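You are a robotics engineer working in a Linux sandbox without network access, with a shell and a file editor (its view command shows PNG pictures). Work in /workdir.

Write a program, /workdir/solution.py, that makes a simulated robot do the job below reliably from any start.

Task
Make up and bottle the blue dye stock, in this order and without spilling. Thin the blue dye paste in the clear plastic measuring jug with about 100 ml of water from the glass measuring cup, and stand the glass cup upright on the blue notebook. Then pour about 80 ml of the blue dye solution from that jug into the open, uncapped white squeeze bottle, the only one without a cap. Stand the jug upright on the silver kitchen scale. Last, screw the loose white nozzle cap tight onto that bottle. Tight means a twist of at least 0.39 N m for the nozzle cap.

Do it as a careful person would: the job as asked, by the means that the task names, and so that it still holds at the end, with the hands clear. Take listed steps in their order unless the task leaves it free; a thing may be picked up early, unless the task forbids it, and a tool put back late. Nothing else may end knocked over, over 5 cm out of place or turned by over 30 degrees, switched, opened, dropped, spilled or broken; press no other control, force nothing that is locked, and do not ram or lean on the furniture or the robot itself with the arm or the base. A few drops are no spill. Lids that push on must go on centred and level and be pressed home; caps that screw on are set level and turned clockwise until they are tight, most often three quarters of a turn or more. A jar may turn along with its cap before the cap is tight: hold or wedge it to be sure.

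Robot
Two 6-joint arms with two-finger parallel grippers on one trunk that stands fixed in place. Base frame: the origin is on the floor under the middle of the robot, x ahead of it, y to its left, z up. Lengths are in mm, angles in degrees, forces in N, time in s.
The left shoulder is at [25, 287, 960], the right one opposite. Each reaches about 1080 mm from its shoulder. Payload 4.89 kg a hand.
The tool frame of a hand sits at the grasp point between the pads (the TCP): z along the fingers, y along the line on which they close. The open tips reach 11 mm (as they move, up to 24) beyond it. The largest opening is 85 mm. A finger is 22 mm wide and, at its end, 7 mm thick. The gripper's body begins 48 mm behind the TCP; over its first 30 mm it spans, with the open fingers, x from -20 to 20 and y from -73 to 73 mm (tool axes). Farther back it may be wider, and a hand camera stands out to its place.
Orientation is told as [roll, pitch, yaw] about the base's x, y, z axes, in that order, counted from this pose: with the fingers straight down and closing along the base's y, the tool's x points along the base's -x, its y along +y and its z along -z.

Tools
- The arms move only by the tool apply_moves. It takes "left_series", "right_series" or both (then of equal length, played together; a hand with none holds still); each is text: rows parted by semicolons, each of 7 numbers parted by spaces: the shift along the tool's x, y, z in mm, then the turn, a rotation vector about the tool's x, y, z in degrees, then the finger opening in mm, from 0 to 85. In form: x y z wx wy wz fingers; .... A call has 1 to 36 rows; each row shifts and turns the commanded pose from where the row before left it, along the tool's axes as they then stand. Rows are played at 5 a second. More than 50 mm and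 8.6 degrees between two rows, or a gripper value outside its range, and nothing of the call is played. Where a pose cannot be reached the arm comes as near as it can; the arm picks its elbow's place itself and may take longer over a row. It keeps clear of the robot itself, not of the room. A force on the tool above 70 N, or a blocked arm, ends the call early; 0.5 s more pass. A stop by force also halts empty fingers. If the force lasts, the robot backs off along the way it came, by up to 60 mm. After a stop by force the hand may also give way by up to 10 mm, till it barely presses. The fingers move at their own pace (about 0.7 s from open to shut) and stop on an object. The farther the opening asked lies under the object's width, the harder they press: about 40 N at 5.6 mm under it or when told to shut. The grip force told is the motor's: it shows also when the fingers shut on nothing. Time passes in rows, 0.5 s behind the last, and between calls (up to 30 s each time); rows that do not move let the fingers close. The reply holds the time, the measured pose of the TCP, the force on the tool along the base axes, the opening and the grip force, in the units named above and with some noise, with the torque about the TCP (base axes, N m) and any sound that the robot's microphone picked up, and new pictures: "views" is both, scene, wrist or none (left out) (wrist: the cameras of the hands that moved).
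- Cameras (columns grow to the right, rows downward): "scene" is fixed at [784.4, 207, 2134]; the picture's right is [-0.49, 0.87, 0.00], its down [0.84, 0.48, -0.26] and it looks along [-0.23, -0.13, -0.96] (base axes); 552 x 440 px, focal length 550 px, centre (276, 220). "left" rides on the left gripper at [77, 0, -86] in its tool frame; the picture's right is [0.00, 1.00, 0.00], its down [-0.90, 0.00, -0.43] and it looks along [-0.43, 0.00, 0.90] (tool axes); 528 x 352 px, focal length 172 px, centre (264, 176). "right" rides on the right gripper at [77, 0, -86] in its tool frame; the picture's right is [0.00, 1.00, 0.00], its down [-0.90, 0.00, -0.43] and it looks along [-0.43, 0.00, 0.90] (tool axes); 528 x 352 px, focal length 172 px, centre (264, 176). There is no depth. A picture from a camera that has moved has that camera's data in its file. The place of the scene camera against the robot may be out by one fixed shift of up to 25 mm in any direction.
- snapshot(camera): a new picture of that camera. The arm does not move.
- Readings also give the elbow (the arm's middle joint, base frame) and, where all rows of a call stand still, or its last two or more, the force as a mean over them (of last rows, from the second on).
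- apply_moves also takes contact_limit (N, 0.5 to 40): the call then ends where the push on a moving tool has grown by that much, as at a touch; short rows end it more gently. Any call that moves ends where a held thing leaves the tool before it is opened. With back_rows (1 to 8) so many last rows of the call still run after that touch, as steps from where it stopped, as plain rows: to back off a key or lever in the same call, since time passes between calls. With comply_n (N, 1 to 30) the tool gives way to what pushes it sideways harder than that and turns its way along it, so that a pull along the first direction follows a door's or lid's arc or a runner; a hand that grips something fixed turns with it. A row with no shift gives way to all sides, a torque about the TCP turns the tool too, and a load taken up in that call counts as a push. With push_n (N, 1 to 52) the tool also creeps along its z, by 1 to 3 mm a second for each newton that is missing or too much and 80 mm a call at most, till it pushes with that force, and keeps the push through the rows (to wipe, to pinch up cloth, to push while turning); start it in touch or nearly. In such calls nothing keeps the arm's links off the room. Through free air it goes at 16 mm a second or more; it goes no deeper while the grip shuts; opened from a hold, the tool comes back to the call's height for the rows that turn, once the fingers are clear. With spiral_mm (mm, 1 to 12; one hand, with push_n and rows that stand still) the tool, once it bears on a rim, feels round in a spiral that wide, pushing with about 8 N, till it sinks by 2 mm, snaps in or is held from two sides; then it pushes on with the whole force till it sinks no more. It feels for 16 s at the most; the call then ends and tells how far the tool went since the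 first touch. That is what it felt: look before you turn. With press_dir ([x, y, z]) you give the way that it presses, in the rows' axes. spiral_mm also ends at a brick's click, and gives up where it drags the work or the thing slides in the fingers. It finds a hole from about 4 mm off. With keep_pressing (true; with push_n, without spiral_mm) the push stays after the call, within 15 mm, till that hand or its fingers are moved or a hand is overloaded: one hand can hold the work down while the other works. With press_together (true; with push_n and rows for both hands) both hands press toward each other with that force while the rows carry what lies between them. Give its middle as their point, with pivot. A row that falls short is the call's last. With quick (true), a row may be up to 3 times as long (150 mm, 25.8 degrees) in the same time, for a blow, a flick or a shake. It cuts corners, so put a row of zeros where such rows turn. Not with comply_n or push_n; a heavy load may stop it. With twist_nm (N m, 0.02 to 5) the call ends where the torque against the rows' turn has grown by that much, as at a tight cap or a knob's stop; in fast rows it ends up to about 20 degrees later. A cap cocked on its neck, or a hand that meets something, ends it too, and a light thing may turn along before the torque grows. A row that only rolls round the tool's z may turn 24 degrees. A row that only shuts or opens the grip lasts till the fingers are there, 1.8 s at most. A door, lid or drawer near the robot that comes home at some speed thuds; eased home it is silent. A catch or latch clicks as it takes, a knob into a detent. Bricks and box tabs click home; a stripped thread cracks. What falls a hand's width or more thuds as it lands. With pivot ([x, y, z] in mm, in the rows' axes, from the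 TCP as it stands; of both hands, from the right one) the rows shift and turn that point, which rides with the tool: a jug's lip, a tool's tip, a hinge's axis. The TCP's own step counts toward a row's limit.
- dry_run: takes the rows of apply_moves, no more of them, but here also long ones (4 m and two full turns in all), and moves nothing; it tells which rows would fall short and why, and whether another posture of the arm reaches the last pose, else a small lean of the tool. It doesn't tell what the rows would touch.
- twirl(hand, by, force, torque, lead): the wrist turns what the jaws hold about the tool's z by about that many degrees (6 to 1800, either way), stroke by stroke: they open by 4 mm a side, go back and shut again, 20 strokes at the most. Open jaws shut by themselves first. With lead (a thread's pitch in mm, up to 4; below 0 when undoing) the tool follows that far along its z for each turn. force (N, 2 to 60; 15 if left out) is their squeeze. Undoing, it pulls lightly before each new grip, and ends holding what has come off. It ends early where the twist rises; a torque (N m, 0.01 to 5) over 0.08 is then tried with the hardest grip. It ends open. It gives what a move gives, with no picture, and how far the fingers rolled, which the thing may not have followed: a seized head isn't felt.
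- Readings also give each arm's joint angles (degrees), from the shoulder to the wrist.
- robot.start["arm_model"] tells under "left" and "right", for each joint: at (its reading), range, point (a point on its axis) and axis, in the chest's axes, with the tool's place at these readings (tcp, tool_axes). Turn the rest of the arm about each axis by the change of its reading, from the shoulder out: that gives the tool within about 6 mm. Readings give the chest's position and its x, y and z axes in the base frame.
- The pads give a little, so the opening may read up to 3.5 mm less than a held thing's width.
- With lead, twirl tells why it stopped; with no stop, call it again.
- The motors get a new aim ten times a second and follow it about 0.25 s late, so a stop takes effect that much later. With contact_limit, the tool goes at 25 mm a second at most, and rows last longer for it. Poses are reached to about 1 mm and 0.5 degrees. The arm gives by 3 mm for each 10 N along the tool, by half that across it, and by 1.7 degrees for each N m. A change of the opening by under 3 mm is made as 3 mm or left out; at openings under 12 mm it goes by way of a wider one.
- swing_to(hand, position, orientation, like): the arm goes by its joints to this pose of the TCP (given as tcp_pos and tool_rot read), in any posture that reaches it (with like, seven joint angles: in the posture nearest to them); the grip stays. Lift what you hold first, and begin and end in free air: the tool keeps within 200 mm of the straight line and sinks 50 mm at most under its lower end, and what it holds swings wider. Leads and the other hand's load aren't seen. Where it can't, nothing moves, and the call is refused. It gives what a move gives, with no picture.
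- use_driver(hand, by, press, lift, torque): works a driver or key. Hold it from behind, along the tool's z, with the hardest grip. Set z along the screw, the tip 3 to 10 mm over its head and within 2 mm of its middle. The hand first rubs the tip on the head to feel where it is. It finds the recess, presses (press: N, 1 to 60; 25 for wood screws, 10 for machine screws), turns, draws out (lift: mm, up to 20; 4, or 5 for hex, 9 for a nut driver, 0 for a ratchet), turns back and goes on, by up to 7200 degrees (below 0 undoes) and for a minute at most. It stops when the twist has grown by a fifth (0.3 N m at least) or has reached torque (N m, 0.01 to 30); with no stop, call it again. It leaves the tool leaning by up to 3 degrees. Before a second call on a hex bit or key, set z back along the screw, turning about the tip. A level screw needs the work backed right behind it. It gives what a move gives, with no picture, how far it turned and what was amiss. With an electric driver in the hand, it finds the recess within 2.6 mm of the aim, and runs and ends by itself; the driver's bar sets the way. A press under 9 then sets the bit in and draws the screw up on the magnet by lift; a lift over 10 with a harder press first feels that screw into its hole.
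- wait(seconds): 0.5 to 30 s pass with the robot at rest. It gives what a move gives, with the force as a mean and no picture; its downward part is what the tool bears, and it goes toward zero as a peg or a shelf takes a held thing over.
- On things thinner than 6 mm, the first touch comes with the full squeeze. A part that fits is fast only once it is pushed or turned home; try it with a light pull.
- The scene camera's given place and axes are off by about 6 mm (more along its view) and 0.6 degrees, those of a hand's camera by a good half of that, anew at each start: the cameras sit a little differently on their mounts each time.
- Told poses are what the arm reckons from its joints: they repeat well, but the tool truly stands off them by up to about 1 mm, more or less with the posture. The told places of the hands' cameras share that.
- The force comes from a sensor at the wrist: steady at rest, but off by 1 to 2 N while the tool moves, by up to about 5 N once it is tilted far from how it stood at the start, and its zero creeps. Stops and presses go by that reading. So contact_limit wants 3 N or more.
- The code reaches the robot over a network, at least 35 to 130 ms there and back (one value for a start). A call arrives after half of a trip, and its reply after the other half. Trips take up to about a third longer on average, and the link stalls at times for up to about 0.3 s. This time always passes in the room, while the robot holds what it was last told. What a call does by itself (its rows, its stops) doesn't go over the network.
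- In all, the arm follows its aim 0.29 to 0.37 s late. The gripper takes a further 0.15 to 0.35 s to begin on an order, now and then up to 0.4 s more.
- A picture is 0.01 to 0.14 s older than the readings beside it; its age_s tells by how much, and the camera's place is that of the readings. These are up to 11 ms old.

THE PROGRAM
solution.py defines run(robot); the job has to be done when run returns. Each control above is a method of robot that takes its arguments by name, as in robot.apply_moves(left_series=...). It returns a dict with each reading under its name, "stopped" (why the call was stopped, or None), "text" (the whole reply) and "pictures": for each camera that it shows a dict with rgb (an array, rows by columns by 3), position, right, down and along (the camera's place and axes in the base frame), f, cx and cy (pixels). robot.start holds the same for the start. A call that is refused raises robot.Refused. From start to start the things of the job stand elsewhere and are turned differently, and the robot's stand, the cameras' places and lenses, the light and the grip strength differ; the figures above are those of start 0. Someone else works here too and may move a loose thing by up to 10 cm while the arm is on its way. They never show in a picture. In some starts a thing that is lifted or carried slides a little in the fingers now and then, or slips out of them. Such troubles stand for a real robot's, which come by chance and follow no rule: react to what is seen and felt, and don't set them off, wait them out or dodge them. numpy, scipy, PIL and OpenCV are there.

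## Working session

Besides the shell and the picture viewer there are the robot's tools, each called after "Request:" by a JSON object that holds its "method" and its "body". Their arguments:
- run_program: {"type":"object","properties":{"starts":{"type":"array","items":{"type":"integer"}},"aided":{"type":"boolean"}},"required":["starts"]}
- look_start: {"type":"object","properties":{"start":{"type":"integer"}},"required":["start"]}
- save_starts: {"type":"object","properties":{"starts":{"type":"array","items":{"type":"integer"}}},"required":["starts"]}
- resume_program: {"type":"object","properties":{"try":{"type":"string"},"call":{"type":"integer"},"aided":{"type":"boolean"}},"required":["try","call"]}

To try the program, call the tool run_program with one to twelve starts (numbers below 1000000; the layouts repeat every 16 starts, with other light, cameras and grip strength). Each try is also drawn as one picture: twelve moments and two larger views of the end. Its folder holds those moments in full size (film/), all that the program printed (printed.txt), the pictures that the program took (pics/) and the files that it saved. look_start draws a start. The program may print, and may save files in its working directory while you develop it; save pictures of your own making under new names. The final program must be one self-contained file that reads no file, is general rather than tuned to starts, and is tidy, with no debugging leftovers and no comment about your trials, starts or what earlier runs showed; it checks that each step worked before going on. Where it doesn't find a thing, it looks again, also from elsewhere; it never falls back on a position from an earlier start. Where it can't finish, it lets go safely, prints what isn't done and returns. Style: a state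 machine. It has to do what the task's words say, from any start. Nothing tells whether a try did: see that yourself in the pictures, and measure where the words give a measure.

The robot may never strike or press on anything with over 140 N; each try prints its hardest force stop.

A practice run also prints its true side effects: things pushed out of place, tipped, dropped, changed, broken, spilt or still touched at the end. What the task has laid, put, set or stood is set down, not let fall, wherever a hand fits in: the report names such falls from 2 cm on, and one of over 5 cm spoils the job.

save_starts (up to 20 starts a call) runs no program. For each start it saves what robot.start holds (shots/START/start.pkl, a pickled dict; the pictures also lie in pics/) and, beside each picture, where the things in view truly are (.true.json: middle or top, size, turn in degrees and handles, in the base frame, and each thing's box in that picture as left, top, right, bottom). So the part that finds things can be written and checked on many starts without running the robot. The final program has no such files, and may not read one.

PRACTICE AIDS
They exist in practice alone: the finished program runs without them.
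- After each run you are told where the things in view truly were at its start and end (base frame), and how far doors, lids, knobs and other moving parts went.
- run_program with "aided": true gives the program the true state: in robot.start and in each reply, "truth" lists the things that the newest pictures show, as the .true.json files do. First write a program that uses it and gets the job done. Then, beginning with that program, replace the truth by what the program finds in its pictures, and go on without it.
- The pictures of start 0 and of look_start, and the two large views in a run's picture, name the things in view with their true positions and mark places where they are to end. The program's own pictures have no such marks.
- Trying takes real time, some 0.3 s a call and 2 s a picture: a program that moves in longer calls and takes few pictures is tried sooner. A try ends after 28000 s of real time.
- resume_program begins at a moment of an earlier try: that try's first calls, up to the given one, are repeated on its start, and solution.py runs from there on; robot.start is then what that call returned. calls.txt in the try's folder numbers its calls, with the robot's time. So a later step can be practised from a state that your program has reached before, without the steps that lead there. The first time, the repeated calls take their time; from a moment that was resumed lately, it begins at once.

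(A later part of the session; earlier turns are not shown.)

```bash
cd /workdir && cat src/a_core.py
```

```text
"""Thin the blue dye paste, bottle 80 ml of it and cap the bottle.

Lengths are in mm, angles in degrees, volumes in ml.  A pose is a 4 x 4 matrix in the base frame.
The frame of a vessel lies in the middle of its bottom, with z up its axis and x toward its spout.
"""
import itertools
import math
from collections import Counter, namedtuple

import cv2
import numpy as np
from numpy.linalg import inv, norm
from scipy import ndimage
from scipy.optimize import least_squares
from scipy.spatial.transform import Rotation

COUNTER = 900.0         # height of the work top
CLUTTER = 62.0          # low things that are not looked for stay under this height
WATER_ML = 100.0
DYE_ML = 80.0
CAP_TORQUE = 0.55       # N m, with a margin over the 0.39 that counts as tight
HANDS = ("left", "right")


class Trouble(Exception):
    """A step did not work out."""


class Dropped(Trouble):
    """The thing in the hand has left it."""


# ---------------------------------------------------------------- geometry

def vec(*values):
    return np.array(values, float)


def heading(angle):
    return vec(math.cos(math.radians(angle)), math.sin(math.radians(angle)), 0)


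def pose_of(position=(0, 0, 0), rotation=np.eye(3)):
    pose = np.eye(4)
    pose[:3, :3], pose[:3, 3] = rotation, position
    return pose


def shift(x, y, z):
    return pose_of((x, y, z))


def turn(axis, angle):
    return pose_of(rotation=Rotation.from_euler(axis, angle, degrees=True).as_matrix())


def nudge(step):
    """The pose for a shift (first three numbers) and a rotation vector (last three)."""
    return pose_of(step[:3], Rotation.from_rotvec(step[3:6], degrees=True).as_matrix())


def step_between(a, b):
    """The shift and rotation vector that lead from pose a to pose b, in the axes of a."""
    delta = inv(a) @ b
    return np.r_[delta[:3, 3], Rotation.from_matrix(delta[:3, :3]).as_rotvec(degrees=True)]


def standing(x, y, yaw=0.0, z=COUNTER):
    return shift(x, y, z) @ turn("z", yaw)


def raised(pose, by):
    return shift(0, 0, by) @ pose


def place(pose, points):
    return np.asarray(points, float) @ pose[:3, :3].T + pose[:3, 3]


def yaw_of(pose):
    return math.degrees(math.atan2(pose[1, 0], pose[0, 0]))


def tilt_of(pose):
    return math.degrees(math.acos(min(1.0, pose[2, 2])))


def wrap(angle):
    return (angle + 180.0) % 360.0 - 180.0


def apart(a, b):
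    """Level distance between two poses."""
    return norm(a[:2, 3] - b[:2, 3])


def ring(radius, z, angles):
    a = np.radians(angles)
    return np.column_stack(np.broadcast_arrays(radius * np.cos(a), radius * np.sin(a), z))


def blend(a, b, fractions, long_way=False):
    """Poses on the straight line from a to b.  The turn about the vertical is kept apart from the
    rest of the rotation, so that a thing that is upright at both ends stays upright in between."""
    t = np.asarray(fractions, float)[:, None]
    quat = Rotation.from_matrix(b[:3, :3] @ a[:3, :3].T).as_quat()
    twist = wrap(2 * math.degrees(math.atan2(quat[2], quat[3])))
    if long_way:
        twist -= math.copysign(360.0, twist)
    swing = Rotation.from_matrix((turn("z", -twist) @ b)[:3, :3] @ a[:3, :3].T).as_rotvec()
    spin = Rotation.from_rotvec(t * vec(0, 0, twist), degrees=True) * Rotation.from_rotvec(t * swing)
    poses = np.tile(np.eye(4), (len(t), 1, 1))
    poses[:, :3, :3] = spin.as_matrix() @ a[:3, :3]
    poses[:, :3, 3] = a[:3, 3] + t * (b[:3, 3] - a[:3, 3])
    return poses


def line(a, b, long_way=False):
    """A path of closely spaced poses from a to b."""
    step = step_between(a, b)
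    angle = 360.0 - norm(step[3:]) if long_way else norm(step[3:])
    count = 2 + int(max(norm(step[:3]) / 12, angle / 5))
    return blend(a, b, np.linspace(0, 1, count), long_way)


DOWN = turn("y", 180)   # fingers straight down, closing along y


# ---------------------------------------------------------------- the arms

SHOULDER = vec(60, 420, 960)    # on the first joint's axis of the left arm; the right one is its mirror image
UPPER_ARM, FOREARM, WRIST_OFFSET, WRIST_LINK, TOOL_LENGTH = 425.0, 392.0, 134.0, 100.0, 242.0
JOINT_RANGE = np.array([[-100, 100], [-60, 105], [9, 158], [-60, 267], [14, 166], [-171, 171]], float)
UP = vec(0, 0, 1)


def posture(hand, poses):
    """Joint angles (NaN where out of reach) and centres of spheres along the arm, for tool poses."""
    side = vec(1, 1 if hand == "left" else -1, 1)
    x, z, tcp = (poses[:, :3, k] * side for k in (0, 2, 3))
    wrist = tcp - TOOL_LENGTH * z - SHOULDER
    with np.errstate(invalid="ignore"):
        pan = np.arctan2(wrist[:, 1], wrist[:, 0]) + np.arcsin(WRIST_OFFSET / np.hypot(*wrist[:, :2].T))
        out = np.column_stack([np.cos(pan), np.sin(pan), 0 * pan])
        across = np.cross(UP, out)
        pitch = np.arctan2(-(z * out).sum(1), -z[:, 2])
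        link = np.cos(pitch)[:, None] * out - np.sin(pitch)[:, None] * UP
        end = wrist + WRIST_OFFSET * across - WRIST_LINK * link
        reach, height = (end * out).sum(1), end[:, 2]
        bend = np.arccos((reach ** 2 + height ** 2 - UPPER_ARM ** 2 - FOREARM ** 2) / (2 * UPPER_ARM * FOREARM))
        lift = np.arctan2(reach, height) - np.arctan2(FOREARM * np.sin(bend), UPPER_ARM + FOREARM * np.cos(bend))
        joints = np.degrees(np.column_stack([
            -pan, lift, bend, lift + bend - pitch, np.arccos(-(z * across).sum(1)),
            np.arctan2((x * np.cross(z, link)).sum(1), -(x * link).sum(1))]))
    elbow = UPPER_ARM * (np.sin(lift)[:, None] * out + np.cos(lift)[:, None] * UP)
    centres = [elbow + t * (end - elbow) for t in np.linspace(0, 1, 7)]
    centres += [end - d * across for d in (70, 140)] + [wrist - 50 * link]
    centres += [t * elbow - 138 * across for t in (0.5, 0.75, 1.0)]
    return joints, (np.stack(centres, 1) + SHOULDER) * side


ARM_RADII = vec(70, 55, 50, 50, 50, 50, 55, 52, 55, 50, 65, 65, 75)


def slack(joints):
    """Per pose, how many degrees the tightest joint is from its limit; negative where out of reach."""
    room = np.minimum(joints - JOINT_RANGE[:, 0], JOINT_RANGE[:, 1] - joints).min(1)
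    return np.nan_to_num(room, nan=-99.0)


def fingertip(opening):
    """How far the fingertips reach beyond the TCP."""
    return 24.0 - 13.0 * (opening / 85.0) ** 2.4


def hand_spheres(opening):
    """The gripper with its camera as spheres (x, y, z, radius) in the tool frame."""
    tip, half, share = fingertip(opening), opening / 2, opening / 85.0
    knuckle, crank = vec(half + 21, tip - 53), vec(50 + 7 * share, -65 - 22 * share)
    spheres = [(80, 0, -98, 28), (52, 0, -118, 18), (0, 0, -105, 39), (0, 0, -135, 40), (0, 0, -170, 44),
               (0, 0, -205, 46), (0, 0, -245, 54)]
    for x, y in itertools.product((-1, 1), repeat=2):
        spheres += [(4 * x, y * (half + 7), tip - back, 8) for back in (8, 20, 32)]
        spheres += [(8 * x, y * r, z, 13) for r, z in (knuckle, (knuckle + crank) / 2, crank)]
        spheres += [(8 * x, 18 * y, -70, 24)]
    return np.array(spheres, float)


# ---------------------------------------------------------------- the things

Vessel = namedtuple("Vessel", "name height rim foot lip handle")
CUP = Vessel("glass cup", 86.0, 39.5, 32.0, 46.0, 66.0)     # radii of rim and foot, reach of spout and handle
JUG = Vessel("jug", 112.0, 55.5, 40.0, 66.0, 91.0)
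BOTTLE_RADIUS, BOTTLE_SHOULDER, BOTTLE_HEIGHT, NECK_RADIUS = 25.5, 140.0, 161.0, 17.0
CAPPED_HEIGHT = 188.0
CAP_RADIUS, CAP_SKIRT, CAP_HEIGHT = 19.0, 12.0, 34.0
NOTEBOOK_SIZE, NOTEBOOK_HEIGHT = (148.0, 210.0), 13.0
SCALE_SIZE, SCALE_HEIGHT = (220.0, 170.0), 18.0


def vessel_spheres(vessel):
    """The wall, spout and handle of a vessel as small spheres in its own frame."""
    size, parts = 6.0, []
    for t in np.linspace(0, 1, 7):
        radius = vessel.foot + t * (vessel.rim - vessel.foot) - size + 1
        z = size - 1 + t * (vessel.height - 2 * size + 2)
        parts.append(ring(radius, z, np.arange(0, 360, 20)))
        parts.append([(radius + t * (vessel.lip - vessel.rim - 2), 0, z), (size - vessel.handle, 0, max(z, 30))])
    centres = np.vstack(parts)
    return np.column_stack([centres, np.full(len(centres), size)])


CAP_SPHERES = np.array([(*p, 7.0) for p in ring(CAP_RADIUS - 6, 6, np.arange(0, 360, 45))])


def post(centre, radius, top):
    """An upright cylinder that stands on the counter: x, y, radius, height of its top."""
    return centre[0], centre[1], radius, top


def vessel_posts(vessel, pose):
    top = pose[2, 3] + vessel.height
    handle, spout = place(pose, [(15 - vessel.handle, 0, 0), (vessel.lip - 14, 0, 0)])
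    return [post(pose[:3, 3], vessel.rim, top), post(handle, 17, top), post(spout, 15, top)]


def bottle_posts(pose, height=BOTTLE_HEIGHT):
    return [post(pose[:3, 3], BOTTLE_RADIUS, COUNTER + BOTTLE_SHOULDER + 3),
            post(pose[:3, 3], CAP_RADIUS, COUNTER + height)]


def gap_to_posts(centres, radii, posts):
    """Per pose, the least distance of spheres (centres: poses x spheres x 3) from posts."""
    gap = np.full(len(centres), 500.0)
    for x, y, radius, top in posts:
        level, above = np.hypot(centres[..., 0] - x, centres[..., 1] - y) - radius, centres[..., 2] - top
        outside = np.hypot(np.maximum(level, 0), np.maximum(above, 0))
        gap = np.minimum(gap, (outside + np.minimum(np.maximum(level, above), 0) - radii).min(1))
    return gap


def gap_to_spheres(centres, radii, others):
    """Per pose, the least distance of spheres from other spheres (rows of x, y, z, radius)."""
    flat = centres.reshape(-1, 3)
    square = (flat ** 2).sum(1)[:, None] - 2 * flat @ others[:, :3].T + (others[:, :3] ** 2).sum(1)
    nearest = (np.sqrt(np.maximum(square, 0)) - others[:, 3]).min(1)
    return (nearest.reshape(centres.shape[:2]) - radii).min(1)


# ---------------------------------------------------------------- moving

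BRISK, CARRY, GENTLE = (45.0, 8.0), (18.0, 4.5), (8.0, 2.5)     # mm and degrees a row
# grasp: the tool's pose in the thing's frame; width: of the thing there; opening: of the fingers around it
Load = namedtuple("Load", "name spheres grasp width opening")


class Arm:
    """One arm: its readings, what it holds, and motion that keeps clear of the known things."""

    def __init__(self, cell, hand):
        self.cell, self.hand = cell, hand
        self.order = 85.0       # the opening asked of the fingers
        self.load = None

    def reading(self, name):
        return np.array(self.cell.readings[f"{self.hand}_{name}"], float)

    @property
    def pose(self):
        rotation = Rotation.from_euler("xyz", self.reading("tool_rot"), degrees=True).as_matrix()
        return pose_of(self.reading("tcp_pos"), rotation) @ DOWN

    @property
    def opening(self):
        return float(np.clip(self.reading("grip_width"), 0, 85))

    @property
    def joints(self):
        return np.delete(self.reading("joint angles"), 2)

    @property
    def other(self):
        return next(arm for arm in self.cell.arms.values() if arm is not self)

    @property
    def held_pose(self):
        return self.pose @ inv(self.load.grasp)

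    def body(self, poses, opening=None, load=None):
        """Centres and radii of the spheres of hand, load and arm at tool poses."""
        load = load or self.load
        spheres = hand_spheres(opening or (load.width if load else self.opening))
        if load:
            spheres = np.vstack([spheres, np.c_[place(inv(load.grasp), load.spheres[:, :3]), load.spheres[:, 3]]])
        links = np.nan_to_num(posture(self.hand, poses)[1], nan=5000.0)
        centres = spheres[:, :3] @ poses[:, :3, :3].transpose(0, 2, 1) + poses[:, None, :3, 3]
        return np.concatenate([centres, links], 1), np.r_[spheres[:, 3], ARM_RADII]

    def spheres(self, poses=None, load=None):
        """The room that the arm takes up now, or along some poses, as rows of x, y, z, radius."""
        centres, radii = self.body(self.pose[None] if poses is None else poses, load=load)
        return np.column_stack([centres.reshape(-1, 3), np.tile(radii, len(centres))])

    def gaps(self, poses, opening=None, load=None, ignore=(), floor=COUNTER + CLUTTER, avoid=None):
        """Per pose, three clearances: from things, from a floor level, and from the other arm (or from
        the spheres in avoid), which gets a wider berth."""
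        centres, radii = self.body(poses, opening, load)
        avoid = self.other.spheres() if avoid is None else avoid
        return np.column_stack([gap_to_posts(centres, radii, self.cell.obstacles(ignore)),
                                (centres[..., 2] - radii).min(1) - floor + 20,
                                gap_to_spheres(centres, radii, avoid) - 10])

    def strain(self, poses, **clearance):
        """Per pose, a cost for being near the joints' limits or near things; infinite if impossible."""
        room = slack(posture(self.hand, poses)[0])
        gap = np.full(len(poses), -1.0)
        if (room > 1).any():
            gap[room > 1] = self.gaps(poses[room > 1], **clearance).min(1)
        cost = 2 * np.maximum(0, 18 - room) + np.maximum(0, 35 - gap) + 6 * np.maximum(0, 12 - gap)
        return np.where(gap > 2, cost, np.inf)

    def effort(self, poses):
        """Per pose, a cost for the joints' way there."""
        return np.nan_to_num(np.abs(posture(self.hand, poses)[0] - self.joints)).sum(1) / 20

    def reaches(self, poses, spare=0.0):
        """Whether the arm can go through these poses in one posture."""
        joints = posture(self.hand, poses)[0]
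        return slack(joints).min() > spare and (np.abs(np.diff(joints, axis=0)) < 90).all()

    def play(self, rows, **options):
        """Play rows of shifts and turns; returns why the call was stopped, or None."""
        series = "; ".join(" ".join(f"{v:.3f}" for v in (*row, self.order)) for row in rows)
        stopped = self.cell.call("apply_moves", **{f"{self.hand}_series": series}, **options)["stopped"]
        if self.load and self.opening < self.load.width - 6:
            name, self.load = self.load.name, None
            raise Dropped(f"the {name} slipped out of the {self.hand} hand")
        return stopped

    def follow(self, path, speed=BRISK, touch=None):
        """Go along a path with a soft start and stop.  With touch (N) the move may end at a contact,
        and the result tells whether it did."""
        path = np.concatenate([self.pose[None], path])
        turns = Rotation.from_matrix(path[:-1, :3, :3].transpose(0, 2, 1) @ path[1:, :3, :3]).magnitude()
        lengths = np.maximum(norm(np.diff(path[:, :3, 3], axis=0), axis=1) / speed[0], np.degrees(turns) / speed[1])
        along = np.r_[0, np.cumsum(lengths + 1e-6)]
        ends = np.linspace(0, along[-1], 1 + math.ceil(along[-1] / 32))
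        for begin, end in zip(ends, ends[1:]):
            count = math.ceil(end - begin) + (3 if end - begin > 1 else 1)
            ramp = np.minimum(1, (np.minimum(np.arange(count), np.arange(count)[::-1]) + 1) / 3)
            index = np.interp(begin + (end - begin) * np.cumsum(ramp) / ramp.sum(), along, np.arange(len(path)))
            whole = np.minimum(index.astype(int), len(path) - 2)
            poses = [self.pose] + [blend(path[i], path[i + 1], [t])[0] for i, t in zip(whole, index - whole)]
            rows = np.array([step_between(a, b) for a, b in zip(poses, poses[1:])])
            rows /= np.maximum(1, np.maximum(norm(rows[:, :3], axis=1) / 49.5, norm(rows[:, 3:], axis=1) / 8.5))[:, None]
            stopped = self.play(rows, **({"contact_limit": touch} if touch else {}))
            if stopped and touch:
                return True
            if stopped:
                raise Trouble(f"the {self.hand} arm was stopped: {stopped}")
            if norm(self.pose[:3, 3] - poses[-1][:3, 3]) > 20:
                raise Trouble(f"the {self.hand} arm fell short of its path")
        return False

    def move(self, goal, speed=BRISK, touch=None):
        return self.follow(line(self.pose, goal)[1:], speed, touch)

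    def settle(self, goal, tolerance=0.6):
        """Take out what is left of the distance to a goal."""
        for _ in range(2):
            step = step_between(self.pose, goal)
            if norm(step[:3]) < tolerance and norm(step[3:]) < tolerance / 2:
                break
            self.move(goal, GENTLE)

    def roll_to(self, angle):
        """Turn the last joint alone; a higher angle leaves more room for turning clockwise."""
        by = (self.joints[5] if self.hand == "left" else -self.joints[5]) - angle
        self.follow(np.array([self.pose @ turn("z", a) for a in np.linspace(0, by, 30)[1:]]))

    def grip(self, opening):
        self.order = opening
        self.play(np.zeros((3, 6)))

    def routes(self, start, goal):
        """Ways from start to goal as lists of corner poses, the shortest first."""
        a, b = start[:3, 3], goal[:3, 3]
        top, middle = max(a[2], b[2]), (a + b) / 2
        sides = [vec(0, 0, 0)] + [r * heading(angle) for r in (70, 140, 220) for angle in range(0, 360, 45)]
        options = []
        for rise, side, steep in itertools.product((0, 25, 55, 90, 135, 190), sides, (0.0, 0.5, 1.0)):
            level = top + rise
            points = [a, a + UP * steep * (level - a[2]), vec(*(middle + side)[:2], level),
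                      b + UP * steep * (level - b[2]), b]
            options.append((norm(np.diff(points, axis=0), axis=1).sum(), points))
        options.sort(key=lambda option: option[0])
        for shares in ((0.5,), (0.0, 1.0)):
            for _, points in options:
                yield from ((points, share) for share in shares)

    def plan(self, goal, start=None, margin=18.0, **clearance):
        """A path to a goal that the arm can follow with room to spare, or None.  Near its ends it
        may be as close to things as the ends themselves are."""
        start = self.pose if start is None else start
        ends = np.array([start, goal])
        joints, end_gaps = posture(self.hand, ends)[0], self.gaps(ends, **clearance)
        if slack(joints)[1] <= 0 or end_gaps[1].min() < 0:
            return None
        spare = min(0.0, slack(joints)[0] - 1.5)
        rolls = [np.nanmax(np.abs(np.diff(np.r_[joints[0, 5], self.rolls(start, goal, way), joints[1, 5]])), initial=0)
                 for way in (False, True)]
        long_way = rolls[0] > 150 and rolls[1] < rolls[0]
        best, best_lack = None, 0.6 * margin
        for points, share in self.routes(start, goal):
            corners = blend(start, goal, [0, 0, share, 1, 1], long_way)
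            corners[:, :3, 3] = points
            if slack(posture(self.hand, corners)[0]).min() <= spare:
                continue
            path = self.join(start, goal, corners, share, long_way)
            if not self.reaches(path, spare):
                continue
            distance = norm(path[:, None, :3, 3] - ends[:, :3, 3], axis=2)
            wanted = np.minimum(margin, (end_gaps - 1.5 + 0.15 * distance[..., None]).min(1))
            lack = ((wanted - self.gaps(path, **clearance)) * margin / np.maximum(wanted, 4)).max()
            if lack <= 0:
                return path
            if lack < best_lack:
                best, best_lack = path, lack
        return best

    def rolls(self, start, goal, long_way):
        """The last joint's angles while the tool turns from start to goal, near the shoulder."""
        poses = blend(start, goal, np.linspace(0, 1, 24), long_way)
        for _ in range(6):
            joints = posture(self.hand, poses)[0]
            poses[np.isnan(joints).any(1), 0, 3] -= 50
        return joints[:, 5]

    @staticmethod
    def join(start, goal, corners, share, long_way):
        """The path through corner points; share of the turn is done at the middle one."""
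        points, shares = corners[:, :3, 3], vec(0, 0, share, 1, 1)
        angle = norm(step_between(start, goal)[3:])
        angle = 360 - angle if long_way else angle
        counts = np.maximum(norm(np.diff(points, axis=0), axis=1) / 12, np.diff(shares) * angle / 5)
        index = np.concatenate([[0]] + [k + np.linspace(0, 1, math.ceil(n) + 1)[1:] for k, n in enumerate(counts)])
        path = blend(start, goal, np.interp(index, range(5), shares), long_way)
        path[:, :3, 3] = np.column_stack([np.interp(index, range(5), points[:, k]) for k in range(3)])
        return path

    def travel(self, goals, **clearance):
        """Go to the first of some goals to which a clear way is found; returns its index."""
        for index, goal in enumerate(goals):
            path = self.plan(goal, **clearance)
            if path is not None:
                self.follow(path[1:], CARRY if self.load else BRISK)
                return index
        raise Trouble(f"no clear way for the {self.hand} arm")

    def park(self):
        """Withdraw the hand to the robot's side of the counter."""
        side = 1 if self.hand == "left" else -1
        self.travel([standing(x, side * y, z=z) @ DOWN for x, y, z in ((360, 400, 1200), (400, 300, 1260))])
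        self.grip(85)
```

```bash
cd /workdir && cat src/b_vision.py && cat src/c_task.py
```

```text
# ---------------------------------------------------------------- pictures

CAMERA = vec(77, 0, -86)    # in the tool frame


class Picture:
    """A picture with its camera: the pose's axes are right, down and along the view."""

    def __init__(self, shot, pose=None):
        told = pose_of(shot["position"], np.column_stack([shot["right"], shot["down"], shot["along"]]))
        self.pose = told if pose is None else pose
        self.focal, self.centre = shot["f"], vec(shot["cx"], shot["cy"]) - 0.5
        self.rgb = np.float32(shot["rgb"])

    @property
    def eye(self):
        return self.pose[:3, 3]

    def project(self, points):
        local = (points - self.eye) @ self.pose[:3, :3]
        return self.centre + self.focal * local[..., :2] / np.maximum(local[..., 2:], 1.0)

    def on_level(self, pixels, z):
        """The points at a height that these pixels show."""
        flat = (np.asarray(pixels, float) - self.centre) / self.focal
        rays = flat @ self.pose[:3, :2].T + self.pose[:3, 2]
        return self.eye + rays * (z - self.eye[2]) / np.minimum(rays[..., 2:], -1e-3)


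def sample(image, pixels, outside=0.0):
    """The values of an image at pixel positions, interpolated."""
    return ndimage.map_coordinates(image, [pixels[..., 1], pixels[..., 0]], order=1, cval=outside)


def blueness(picture):
    red, green, blue = np.moveaxis(picture.rgb + 10, 2, 0)
    return np.log(2 * blue / (red + green))


# ---------------------------------------------------------------- levels

JUG_BORE, JUG_TAPER, JUG_FLOOR = 38.3, 0.122, 2.0       # inner radius at height 0, and its growth with height
BOTTLE_BORE, BOTTLE_FLOOR = 24.0, 2.0


def facing(picture, pose):
    """The heading from a thing toward the camera, in the thing's frame."""
    x, y, _ = place(inv(pose), picture.eye)
    return math.degrees(math.atan2(y, x))


def jug_content(picture, pose):
    """The volume in the standing jug, from the height of the far edge of the blue surface."""
    heights = np.arange(-6, 70, 0.5)
    angles = facing(picture, pose) + np.arange(120, 241, 4)
    points = np.array([ring(JUG_BORE + JUG_TAPER * h, h, angles) for h in heights])
    pixels = picture.project(place(pose, points))
    profile = np.median(sample(blueness(picture), pixels), axis=1)
    drop = -ndimage.gaussian_filter1d(profile, 3, order=1)
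    return heights[drop.argmax()], drop.max()


def bottle_content(picture, pose):
    """The volume in the bottle, from how high the blue shows through its near wall."""
    heights = np.arange(0, BOTTLE_SHOULDER - 10, 0.5)
    angles = facing(picture, pose) + np.arange(-55, 56, 5)
    points = np.array([ring(BOTTLE_BORE, h, angles) for h in heights])
    blue = sample(blueness(picture), picture.project(place(pose, points)))
    blue -= np.median(blue[-60:])
    body = np.median(blue[6:14])
    if body < 0.15:
        return 0.0
    tops = heights[np.cumsum(blue - body / 2, axis=0).argmax(0)]
    return math.pi * BOTTLE_BORE ** 2 * max(0.0, np.mean(np.sort(tops)[2:-2]) - BOTTLE_FLOOR) / 1000


# ---------------------------------------------------------------- the work cell

POSTS = {
    "cup": lambda pose: vessel_posts(CUP, pose),
    "jug": lambda pose: vessel_posts(JUG, pose),
    "bottle": bottle_posts,
    "cap": lambda pose: [post(pose[:3, 3], CAP_RADIUS, pose[2, 3] + CAP_HEIGHT)],
    "notebook": lambda pose: [],
    "scale": lambda pose: [],
}
TOPS = {"cup": CUP.height, "jug": JUG.height, "bottle": BOTTLE_HEIGHT, "cap": CAP_HEIGHT, "notebook": 0, "scale": 0}
NOTHING = np.zeros((0, 4))


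def viewpoints(target, sights, distances, leans=(0, 20), rolls=range(0, 360, 30)):
    """Tool poses from which the hand's camera has a target in the free part of its picture, along
    sights (heading and dip).  The later a choice stands in its list, the higher its cost."""
    poses, costs = [], []
    for (i, sight), (j, distance), (k, lean) in itertools.product(*map(enumerate, (sights, distances, leans))):
        aim = shift(*target) @ turn("z", sight[0]) @ turn("y", 90 + sight[1]) @ shift(0, 0, -distance)
        mount = turn("y", lean) @ shift(*-CAMERA)
        poses += [aim @ turn("z", roll) @ mount for roll in rolls]
        costs += [25.0 * j + 8.0 * k] * len(rolls)
    return np.array(poses), np.array(costs)


def cheapest(choices, costs):
    """The possible choices, the cheapest first."""
    return [choices[i] for i in np.argsort(costs) if np.isfinite(costs[i])]


class Cell:
    """The robot, and what it knows of the things around it."""

    def __init__(self, robot):
        self.robot, self.readings = robot, dict(robot.start)
        self.arms = {hand: Arm(self, hand) for hand in HANDS}
        self.mounts = {hand: inv(self.arms[hand].pose) @ Picture(robot.start["pictures"][hand]).pose for hand in HANDS}
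        self.things = {}    # the poses of the things of the job that are not in a hand
        self.others = []    # posts for all other things

    def call(self, method, **arguments):
        try:
            reply = getattr(self.robot, method)(**arguments)
        except self.robot.Refused as refusal:
            raise Trouble(f"{method} was refused: {refusal}") from None
        self.readings.update(reply)
        return reply

    def wait(self, seconds):
        self.call("wait", seconds=seconds)

    def obstacles(self, ignore=()):
        return self.others + [p for name, pose in self.things.items() if name not in ignore for p in POSTS[name](pose)]

    def picture(self, arm=None):
        """A new picture from a hand's camera, or from the scene camera."""
        camera = arm.hand if arm else "scene"
        shot = self.call("snapshot", camera=camera)["pictures"][camera]
        return Picture(shot, arm.pose @ self.mounts[camera] if arm else None)

    def nearest_arms(self, name):
        """Both arms, the one whose shoulder is nearer to a thing first."""
        left, right = self.arms.values()
        return (left, right) if self.things[name][1, 3] > 0 else (right, left)

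    def spot(self, name, picture, reach):
        """Look for a thing in a picture, near where it is believed to be; returns how far off that
        belief was, or None where the thing is not seen."""
        pose = FINDERS[name](picture, self.things[name], reach)
        if pose is None:
            return None
        moved, self.things[name] = apart(pose, self.things[name]), pose
        return moved

    def hover(self, arm, name, distances):
        """Bring the hand's camera straight above a thing."""
        poses, costs = viewpoints(place(self.things[name], (0, 0, TOPS[name])), [(0, 90)], distances)
        high = COUNTER + CAPPED_HEIGHT - 60
        arm.travel(cheapest(poses, costs + arm.strain(poses, floor=high) + arm.effort(poses))[:6])

    def inspect(self, arm, name):
        """Find out exactly where a thing stands, from close above it."""
        close, far = (130, 165, 200, 240, 290), (280, 240, 200)
        for _ in range(4):
            self.hover(arm, name, close)
            moved = self.spot(name, self.picture(arm), 130)
            if moved is None:
                self.hover(arm, name, far)
                if self.spot(name, self.picture(arm), 200) is None:
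                    break
            elif moved < 20:
                return self.things[name]
        raise Trouble(f"the {name} is not where it was seen")


# ---------------------------------------------------------------- pouring

def pouring(vessel, mouth, angle, tilt, back, edge):
    """The pose of a vessel that pours along a heading.  Its lip is so far back from the middle of the
    mouth that it pours into, and as low as the near edge of that mouth allows."""
    lean = math.radians(tilt) + math.atan2(vessel.lip - vessel.foot, vessel.height)
    lip = mouth - back * heading(angle) + UP * (edge - back) / math.tan(min(lean, math.pi / 2))
    return shift(*lip) @ turn("z", angle) @ turn("y", tilt) @ shift(-vessel.lip, 0, -vessel.height)


def into_jug(jug, angle, tilt):
    return pouring(CUP, place(jug, (0, 0, JUG.height + 14)), angle, tilt, 25, JUG.rim + 4)


def into_bottle(bottle, angle, tilt):
    return pouring(JUG, place(bottle, (0, 0, BOTTLE_HEIGHT + 6)), angle, tilt, 7, NECK_RADIUS)


# ---------------------------------------------------------------- the job

CUP_LOADS = [Load("cup", vessel_spheres(CUP), standing(0, 0, side + skew, 68) @ DOWN, 78.5)
             for skew in (0, 12, -12, 24, -24, 36, -36, 48, -48) for side in (0, 180)]
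JUG_LOAD = Load("jug", vessel_spheres(JUG), standing(-79, 0, 180, 100) @ DOWN, 22.8)
CUP_TILTS, JUG_TILTS = (22, 42, 62, 82), (48, 58, 68, 78)


class Job:
    """The state machine.  Each state does one step, checks it, and returns the next state."""

    def __init__(self, robot):
        self.cell = Cell(robot)
        self.things = self.cell.things
        self.done = set()

    def run(self):
        state, failures = self.survey, Counter()
        while state:
            try:
                state = state()
            except Trouble as trouble:
                print(f"{state.__name__}: {trouble}")
                return

    # -- handling

    def take(self, arm, load, rise, opening, squeeze):
        """Come down on a thing with open fingers, grip it and lift it a little."""
        name, low = load.name, dict(ignore=(load.name,), floor=COUNTER - 25)
        if abs(arm.opening - opening) > 3:
            arm.grip(opening)
        for _ in range(3):
            arm.travel([raised(self.things[name] @ load.grasp, rise)], floor=COUNTER + 30)
            moved = self.cell.spot(name, self.cell.picture(arm), 25)
            if moved is None:
                raise Trouble(f"the {name} is not under the hand")
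            if moved < 6:
                break
        goal = self.things[name] @ load.grasp
        if arm.gaps(line(arm.pose, goal), **low).min() < 1:
            raise Trouble(f"no room for the fingers at the {name}")
        above = raised(goal, rise)
        arm.settle(above)
        if arm.move(goal, GENTLE, touch=4):
            arm.move(above, CARRY)
            raise Trouble(f"the fingers met something on the way down to the {name}")
        arm.grip(squeeze)
        if abs(arm.opening - load.width) > 4:
            arm.grip(opening)
            arm.move(above, CARRY)
            raise Trouble(f"the fingers did not close on the {name}")
        arm.load = load._replace(width=arm.opening)
        del self.things[name]
        arm.move(raised(goal, 20), GENTLE)

    def put(self, arm, centre, opening):
        """Stand the held vessel on a spot, turned as it suits the arm, and withdraw the hand."""
        load, low = arm.load, dict(floor=COUNTER)
        spots = np.array([shift(*centre) @ turn("z", yaw) @ load.grasp for yaw in range(0, 360, 15)])
        costs = arm.strain(spots, **low) + arm.strain(raised(spots, 70), opening=opening) + arm.effort(spots)
        goals = cheapest(spots, costs)[:6]
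        goal = goals[arm.travel([raised(goal, 45) for goal in goals])]
        return goal

    def set_down(self, arm, goal, opening, rise):
        name = arm.load.name
        if not (arm.move(raised(goal, 14), (4, 2), touch=4) or arm.move(raised(goal, -8), (2, 1), touch=4)):
            raise Trouble(f"the {name} does not come to stand")
        self.things[name], arm.load = arm.held_pose, None
        arm.grip(opening)
        arm.move(raised(arm.pose, rise), CARRY)

    def pour_costs(self, arm, load, poses_at, tilts):
        """For each heading, the cost of pouring that way."""
        angles = np.arange(-180, 180, 10)
        poses = np.array([poses_at(angle, tilt) @ load.grasp for angle in angles for tilt in tilts])
        target = "jug" if load.name == "cup" else "bottle"
        costs = arm.strain(poses, load=load, ignore=(load.name, target), avoid=NOTHING)
        touching = gap_to_posts(*arm.body(poses, load=load), POSTS[target](self.things[target])) < 0
        costs = np.where(touching, np.inf, costs).reshape(len(angles), -1).max(1)
        rolls = np.nan_to_num(posture(arm.hand, poses)[0][:, 5]).reshape(len(angles), -1)
        return angles, np.where(np.ptp(rolls, axis=1) < 150, costs, np.inf)

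    def watch(self, arm, target, name, angle, dips, distances, swept):
        """Bring an arm's camera to where it sees a target from the side of a pour."""
        sights = [(angle + side * off, dip) for off in (90, 70, 110, 50, 130) for side in (1, -1) for dip in dips]
        poses, costs = viewpoints(target, sights, distances, rolls=range(0, 360, 45))
        eyes = poses[:, :3, :3] @ CAMERA + poses[:, :3, 3]
        lines = target + np.linspace(0.2, 1, 14)[:, None] * (eyes - target)[:, None]
        costs += np.repeat([abs(abs(wrap(a - angle)) - 90) / 2 + 10 * dips.index(dip) for a, dip in sights],
                           len(poses) // len(sights))
        costs[gap_to_posts(lines, 25.0, self.cell.obstacles((name, "cap"))) < 0] += 60
        costs += arm.strain(poses, avoid=swept) + arm.effort(poses)
        arm.travel(cheapest(poses, costs)[:8])

    # -- states

    def survey(self):
        self.cell.survey()
        return self.plan_water

    def plan_water(self):
        cell = self.cell
        arm = self.worker = cell.nearest_arms("cup")[0]
        cell.inspect(arm.other, "jug")
        arm.other.park()
        cup = cell.inspect(arm, "cup")
        options, costs = [], []
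        for index, load in enumerate(CUP_LOADS):
            way = np.array([raised(cup @ load.grasp, rise) for rise in (0, 25, 50, 80)])
            cost = 6 * (index // 2) + arm.strain(way, opening=85, ignore=("cup",), floor=COUNTER, avoid=NOTHING).max()
            if np.isfinite(cost):
                angles, pours = self.pour_costs(arm, load, lambda *a: into_jug(self.things["jug"], *a), CUP_TILTS)
                options += [(load, angle) for angle in angles]
                costs += list(cost + pours)
        if not cheapest(options, costs):
            raise Trouble("no way to take the cup and pour from it")
        self.load, self.angle = cheapest(options, costs)[0]
        poses = np.array([into_jug(self.things["jug"], self.angle, tilt) @ self.load.grasp for tilt in CUP_TILTS])
        self.watch(arm.other, place(self.things["jug"], (0, 0, 45)), "jug", self.angle, (40, 28, 52), (220, 270, 320),
                   arm.spheres(poses, self.load))
        return self.take_cup

    def take_cup(self):
        self.take(self.worker, self.load, 45, 85, 60)
        return self.pour_water

    def pour_water(self):
        arm, cell = self.worker, self.cell
        cell.picture(arm)
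        cell.spot("jug", cell.picture(arm.other), 130)

        def at(tilt):
            return into_jug(self.things["jug"], self.angle, tilt) @ arm.load.grasp

        arm.travel([raised(at(tilt), 15) for tilt in (10, 18, 24)])
        tilt = 22
        arm.move(at(tilt), GENTLE)
        cell.picture(arm)
        cell.spot("jug", cell.picture(arm.other), 130)
        while tilt < 64:
            arm.follow(np.array([at(t) for t in np.linspace(tilt, tilt + 7, 4)[1:]]), (4, 0.8))
            tilt += 7
            cell.wait(1.5)
            cell.picture(arm.other)
        cell.picture(arm)
        arm.follow(np.array([at(t) for t in np.linspace(tilt, 22, 10)[1:]]), (10, 3.5))
        cell.picture(arm.other)
        return self.stand_cup

    def stand_cup(self):
        arm = self.worker
        goal = self.put(arm, place(self.things["notebook"], (0, 0, NOTEBOOK_HEIGHT)), 85)
        if self.cell.spot("notebook", self.cell.picture(arm), 130) > 20:
            return self.stand_cup
        self.set_down(arm, goal, 85, 70)
        self.cell.picture(arm)
        return self.plan_dye

    def plan_dye(self):
        cell = self.cell
        arm = self.worker = cell.nearest_arms("jug")[0]
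        arm.park()
        cell.inspect(arm.other, "bottle")
        angles, costs = self.pour_costs(arm, JUG_LOAD, lambda *a: into_bottle(self.things["bottle"], *a), JUG_TILTS)
        if not cheapest(angles, costs):
            raise Trouble("no way to pour into the bottle")
        self.angle = cheapest(angles, costs)[0]
        poses = np.array([into_bottle(self.things["bottle"], self.angle, tilt) @ JUG_LOAD.grasp for tilt in JUG_TILTS])
        self.watch(arm.other, place(self.things["bottle"], (0, 0, 95)), "bottle", self.angle, (15, 25, 35),
                   (230, 280, 330), arm.spheres(poses, JUG_LOAD))
        return self.take_jug

    def take_jug(self):
        self.cell.inspect(self.worker, "jug")
        self.take(self.worker, JUG_LOAD, 45, 50, 5)
        return self.pour_dye

    def pour_dye(self):
        arm, cell = self.worker, self.cell
        cell.picture(arm)

        def at(tilt):
            return into_bottle(self.things["bottle"], self.angle, tilt) @ arm.load.grasp

        cell.spot("bottle", cell.picture(arm.other), 130)
        arm.travel([raised(at(tilt), 25) for tilt in (30, 38, 44)])
        tilt = 46
        cell.spot("bottle", cell.picture(arm.other), 130)
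        arm.move(at(tilt), GENTLE)
        cell.picture(arm)
        cell.picture(arm.other)
        while tilt < 68:
            arm.follow(np.array([at(t) for t in np.linspace(tilt, tilt + 2, 3)[1:]]), (2, 0.3))
            tilt += 2
            cell.picture(arm.other)
        cell.wait(2)
        cell.picture(arm.other)
        cell.picture(arm)
        arm.follow(np.array([at(t) for t in np.linspace(tilt, 46, 6)[1:]]), (8, 3.5))
        cell.picture(arm.other)
        arm.move(raised(arm.pose, 20), CARRY)
        return self.stand_jug

    def stand_jug(self):
        arm = self.worker
        goal = self.put(arm, place(self.things["scale"], (0, 0, SCALE_HEIGHT)), 50)
        if self.cell.spot("scale", self.cell.picture(arm), 130) > 20:
            return self.stand_jug
        self.set_down(arm, goal, 50, 70)
        self.cell.picture(arm)
        arm.grip(85)
        arm.park()
        self.cell.picture()
        return self.take_cap

    def take_cap(self):
        cell = self.cell
        arm = self.worker = cell.nearest_arms("cap")[0]
        cap = cell.inspect(arm, "cap")
        grasps, costs = [], []
        for yaw, lean in itertools.product(range(0, 360, 15), (0, 8, -8, 15, -15, 22, -22)):
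            height = fingertip(38) * math.cos(math.radians(lean)) + 11 * math.sin(math.radians(abs(lean))) + 1.5
            grasp = standing(0, 0, yaw, 6) @ turn("y", lean) @ shift(0, 0, height - 6) @ DOWN
            way = np.array([raised(cap @ grasp, rise) for rise in (0, 30, 60)])
            grasps.append(grasp)
            costs.append(3 * abs(lean) + arm.strain(way, opening=58, ignore=("cap",), floor=COUNTER - 25).max()
                         + arm.effort(way[:1])[0])
        if not cheapest(grasps, costs):
            raise Trouble("no way to take the cap")
        self.take(arm, Load("cap", CAP_SPHERES, cheapest(grasps, costs)[0], 37.7), 45, 58, 30)
        cell.picture(arm)
        return self.hold_bottle

    def hold_bottle(self):
        cell, arm = self.cell, self.worker.other
        bottle = cell.inspect(self.worker, "bottle")
        grips, costs = [], []
        for yaw, dip, height in itertools.product(range(-180, 180, 10), (35, 25, 45), (85, 70, 100)):
            grip = shift(*place(bottle, (0, 0, height))) @ turn("z", yaw) @ turn("y", 90 + dip)
            way = np.array([grip @ shift(0, 0, -back) for back in (0, 40, 80)])
            grips.append(grip)
            costs.append(abs(dip - 35) / 2 + abs(height - 85) / 3 + arm.effort(way[:1])[0]
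                         + arm.strain(way, ignore=("bottle",), floor=COUNTER + 20, avoid=NOTHING).max())
        grips = cheapest(grips, costs)[:20]
        grip = grips[arm.travel([grip @ shift(0, 0, -80) for grip in grips], floor=COUNTER + 20)]
        cell.spot("bottle", cell.picture(arm), 25)
        if arm.move(grip, GENTLE, touch=4):
            raise Trouble("the fingers met something on the way to the bottle")
        arm.grip(42)
        cell.picture(arm)
        return self.seat_cap

    def seat_cap(self):
        cell, arm = self.cell, self.worker
        cell.spot("bottle", cell.picture(arm), 25)
        mouth = place(self.things["bottle"], (0, 0, BOTTLE_HEIGHT))
        seats = np.array([shift(*mouth) @ turn("z", yaw) @ arm.load.grasp for yaw in range(0, 360, 15)])
        seats = cheapest(seats, arm.strain(raised(seats, 5), ignore=("bottle",)) + arm.effort(seats))[:6]
        seat = seats[arm.travel([raised(seat, 25) for seat in seats])]
        cell.picture(arm)
        arm.settle(raised(seat, 8))
        if not arm.move(raised(seat, -8), (1, 1), touch=4):
            raise Trouble("the cap does not meet the neck")
        cell.picture(arm)
        arm.load = None
        return self.tighten_cap

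    def tighten_cap(self):
        arm = self.worker
        for _ in range(3):
            if self.cell.call("twirl", hand=arm.hand, by=720, force=15, torque=CAP_TORQUE, lead=3.2)["stopped"]:
                break
        return self.clear_hands

    def clear_hands(self):
        arm = self.worker
        arm.grip(85)
        self.cell.picture(arm)
        arm.move(raised(arm.pose, 50), CARRY)
        arm.park()
        arm.other.grip(85)
        arm.other.move(arm.other.pose @ shift(0, 0, -80), CARRY)
        self.cell.picture(arm.other)
        arm.other.park()


def run(robot):
    Job(robot).run()
```

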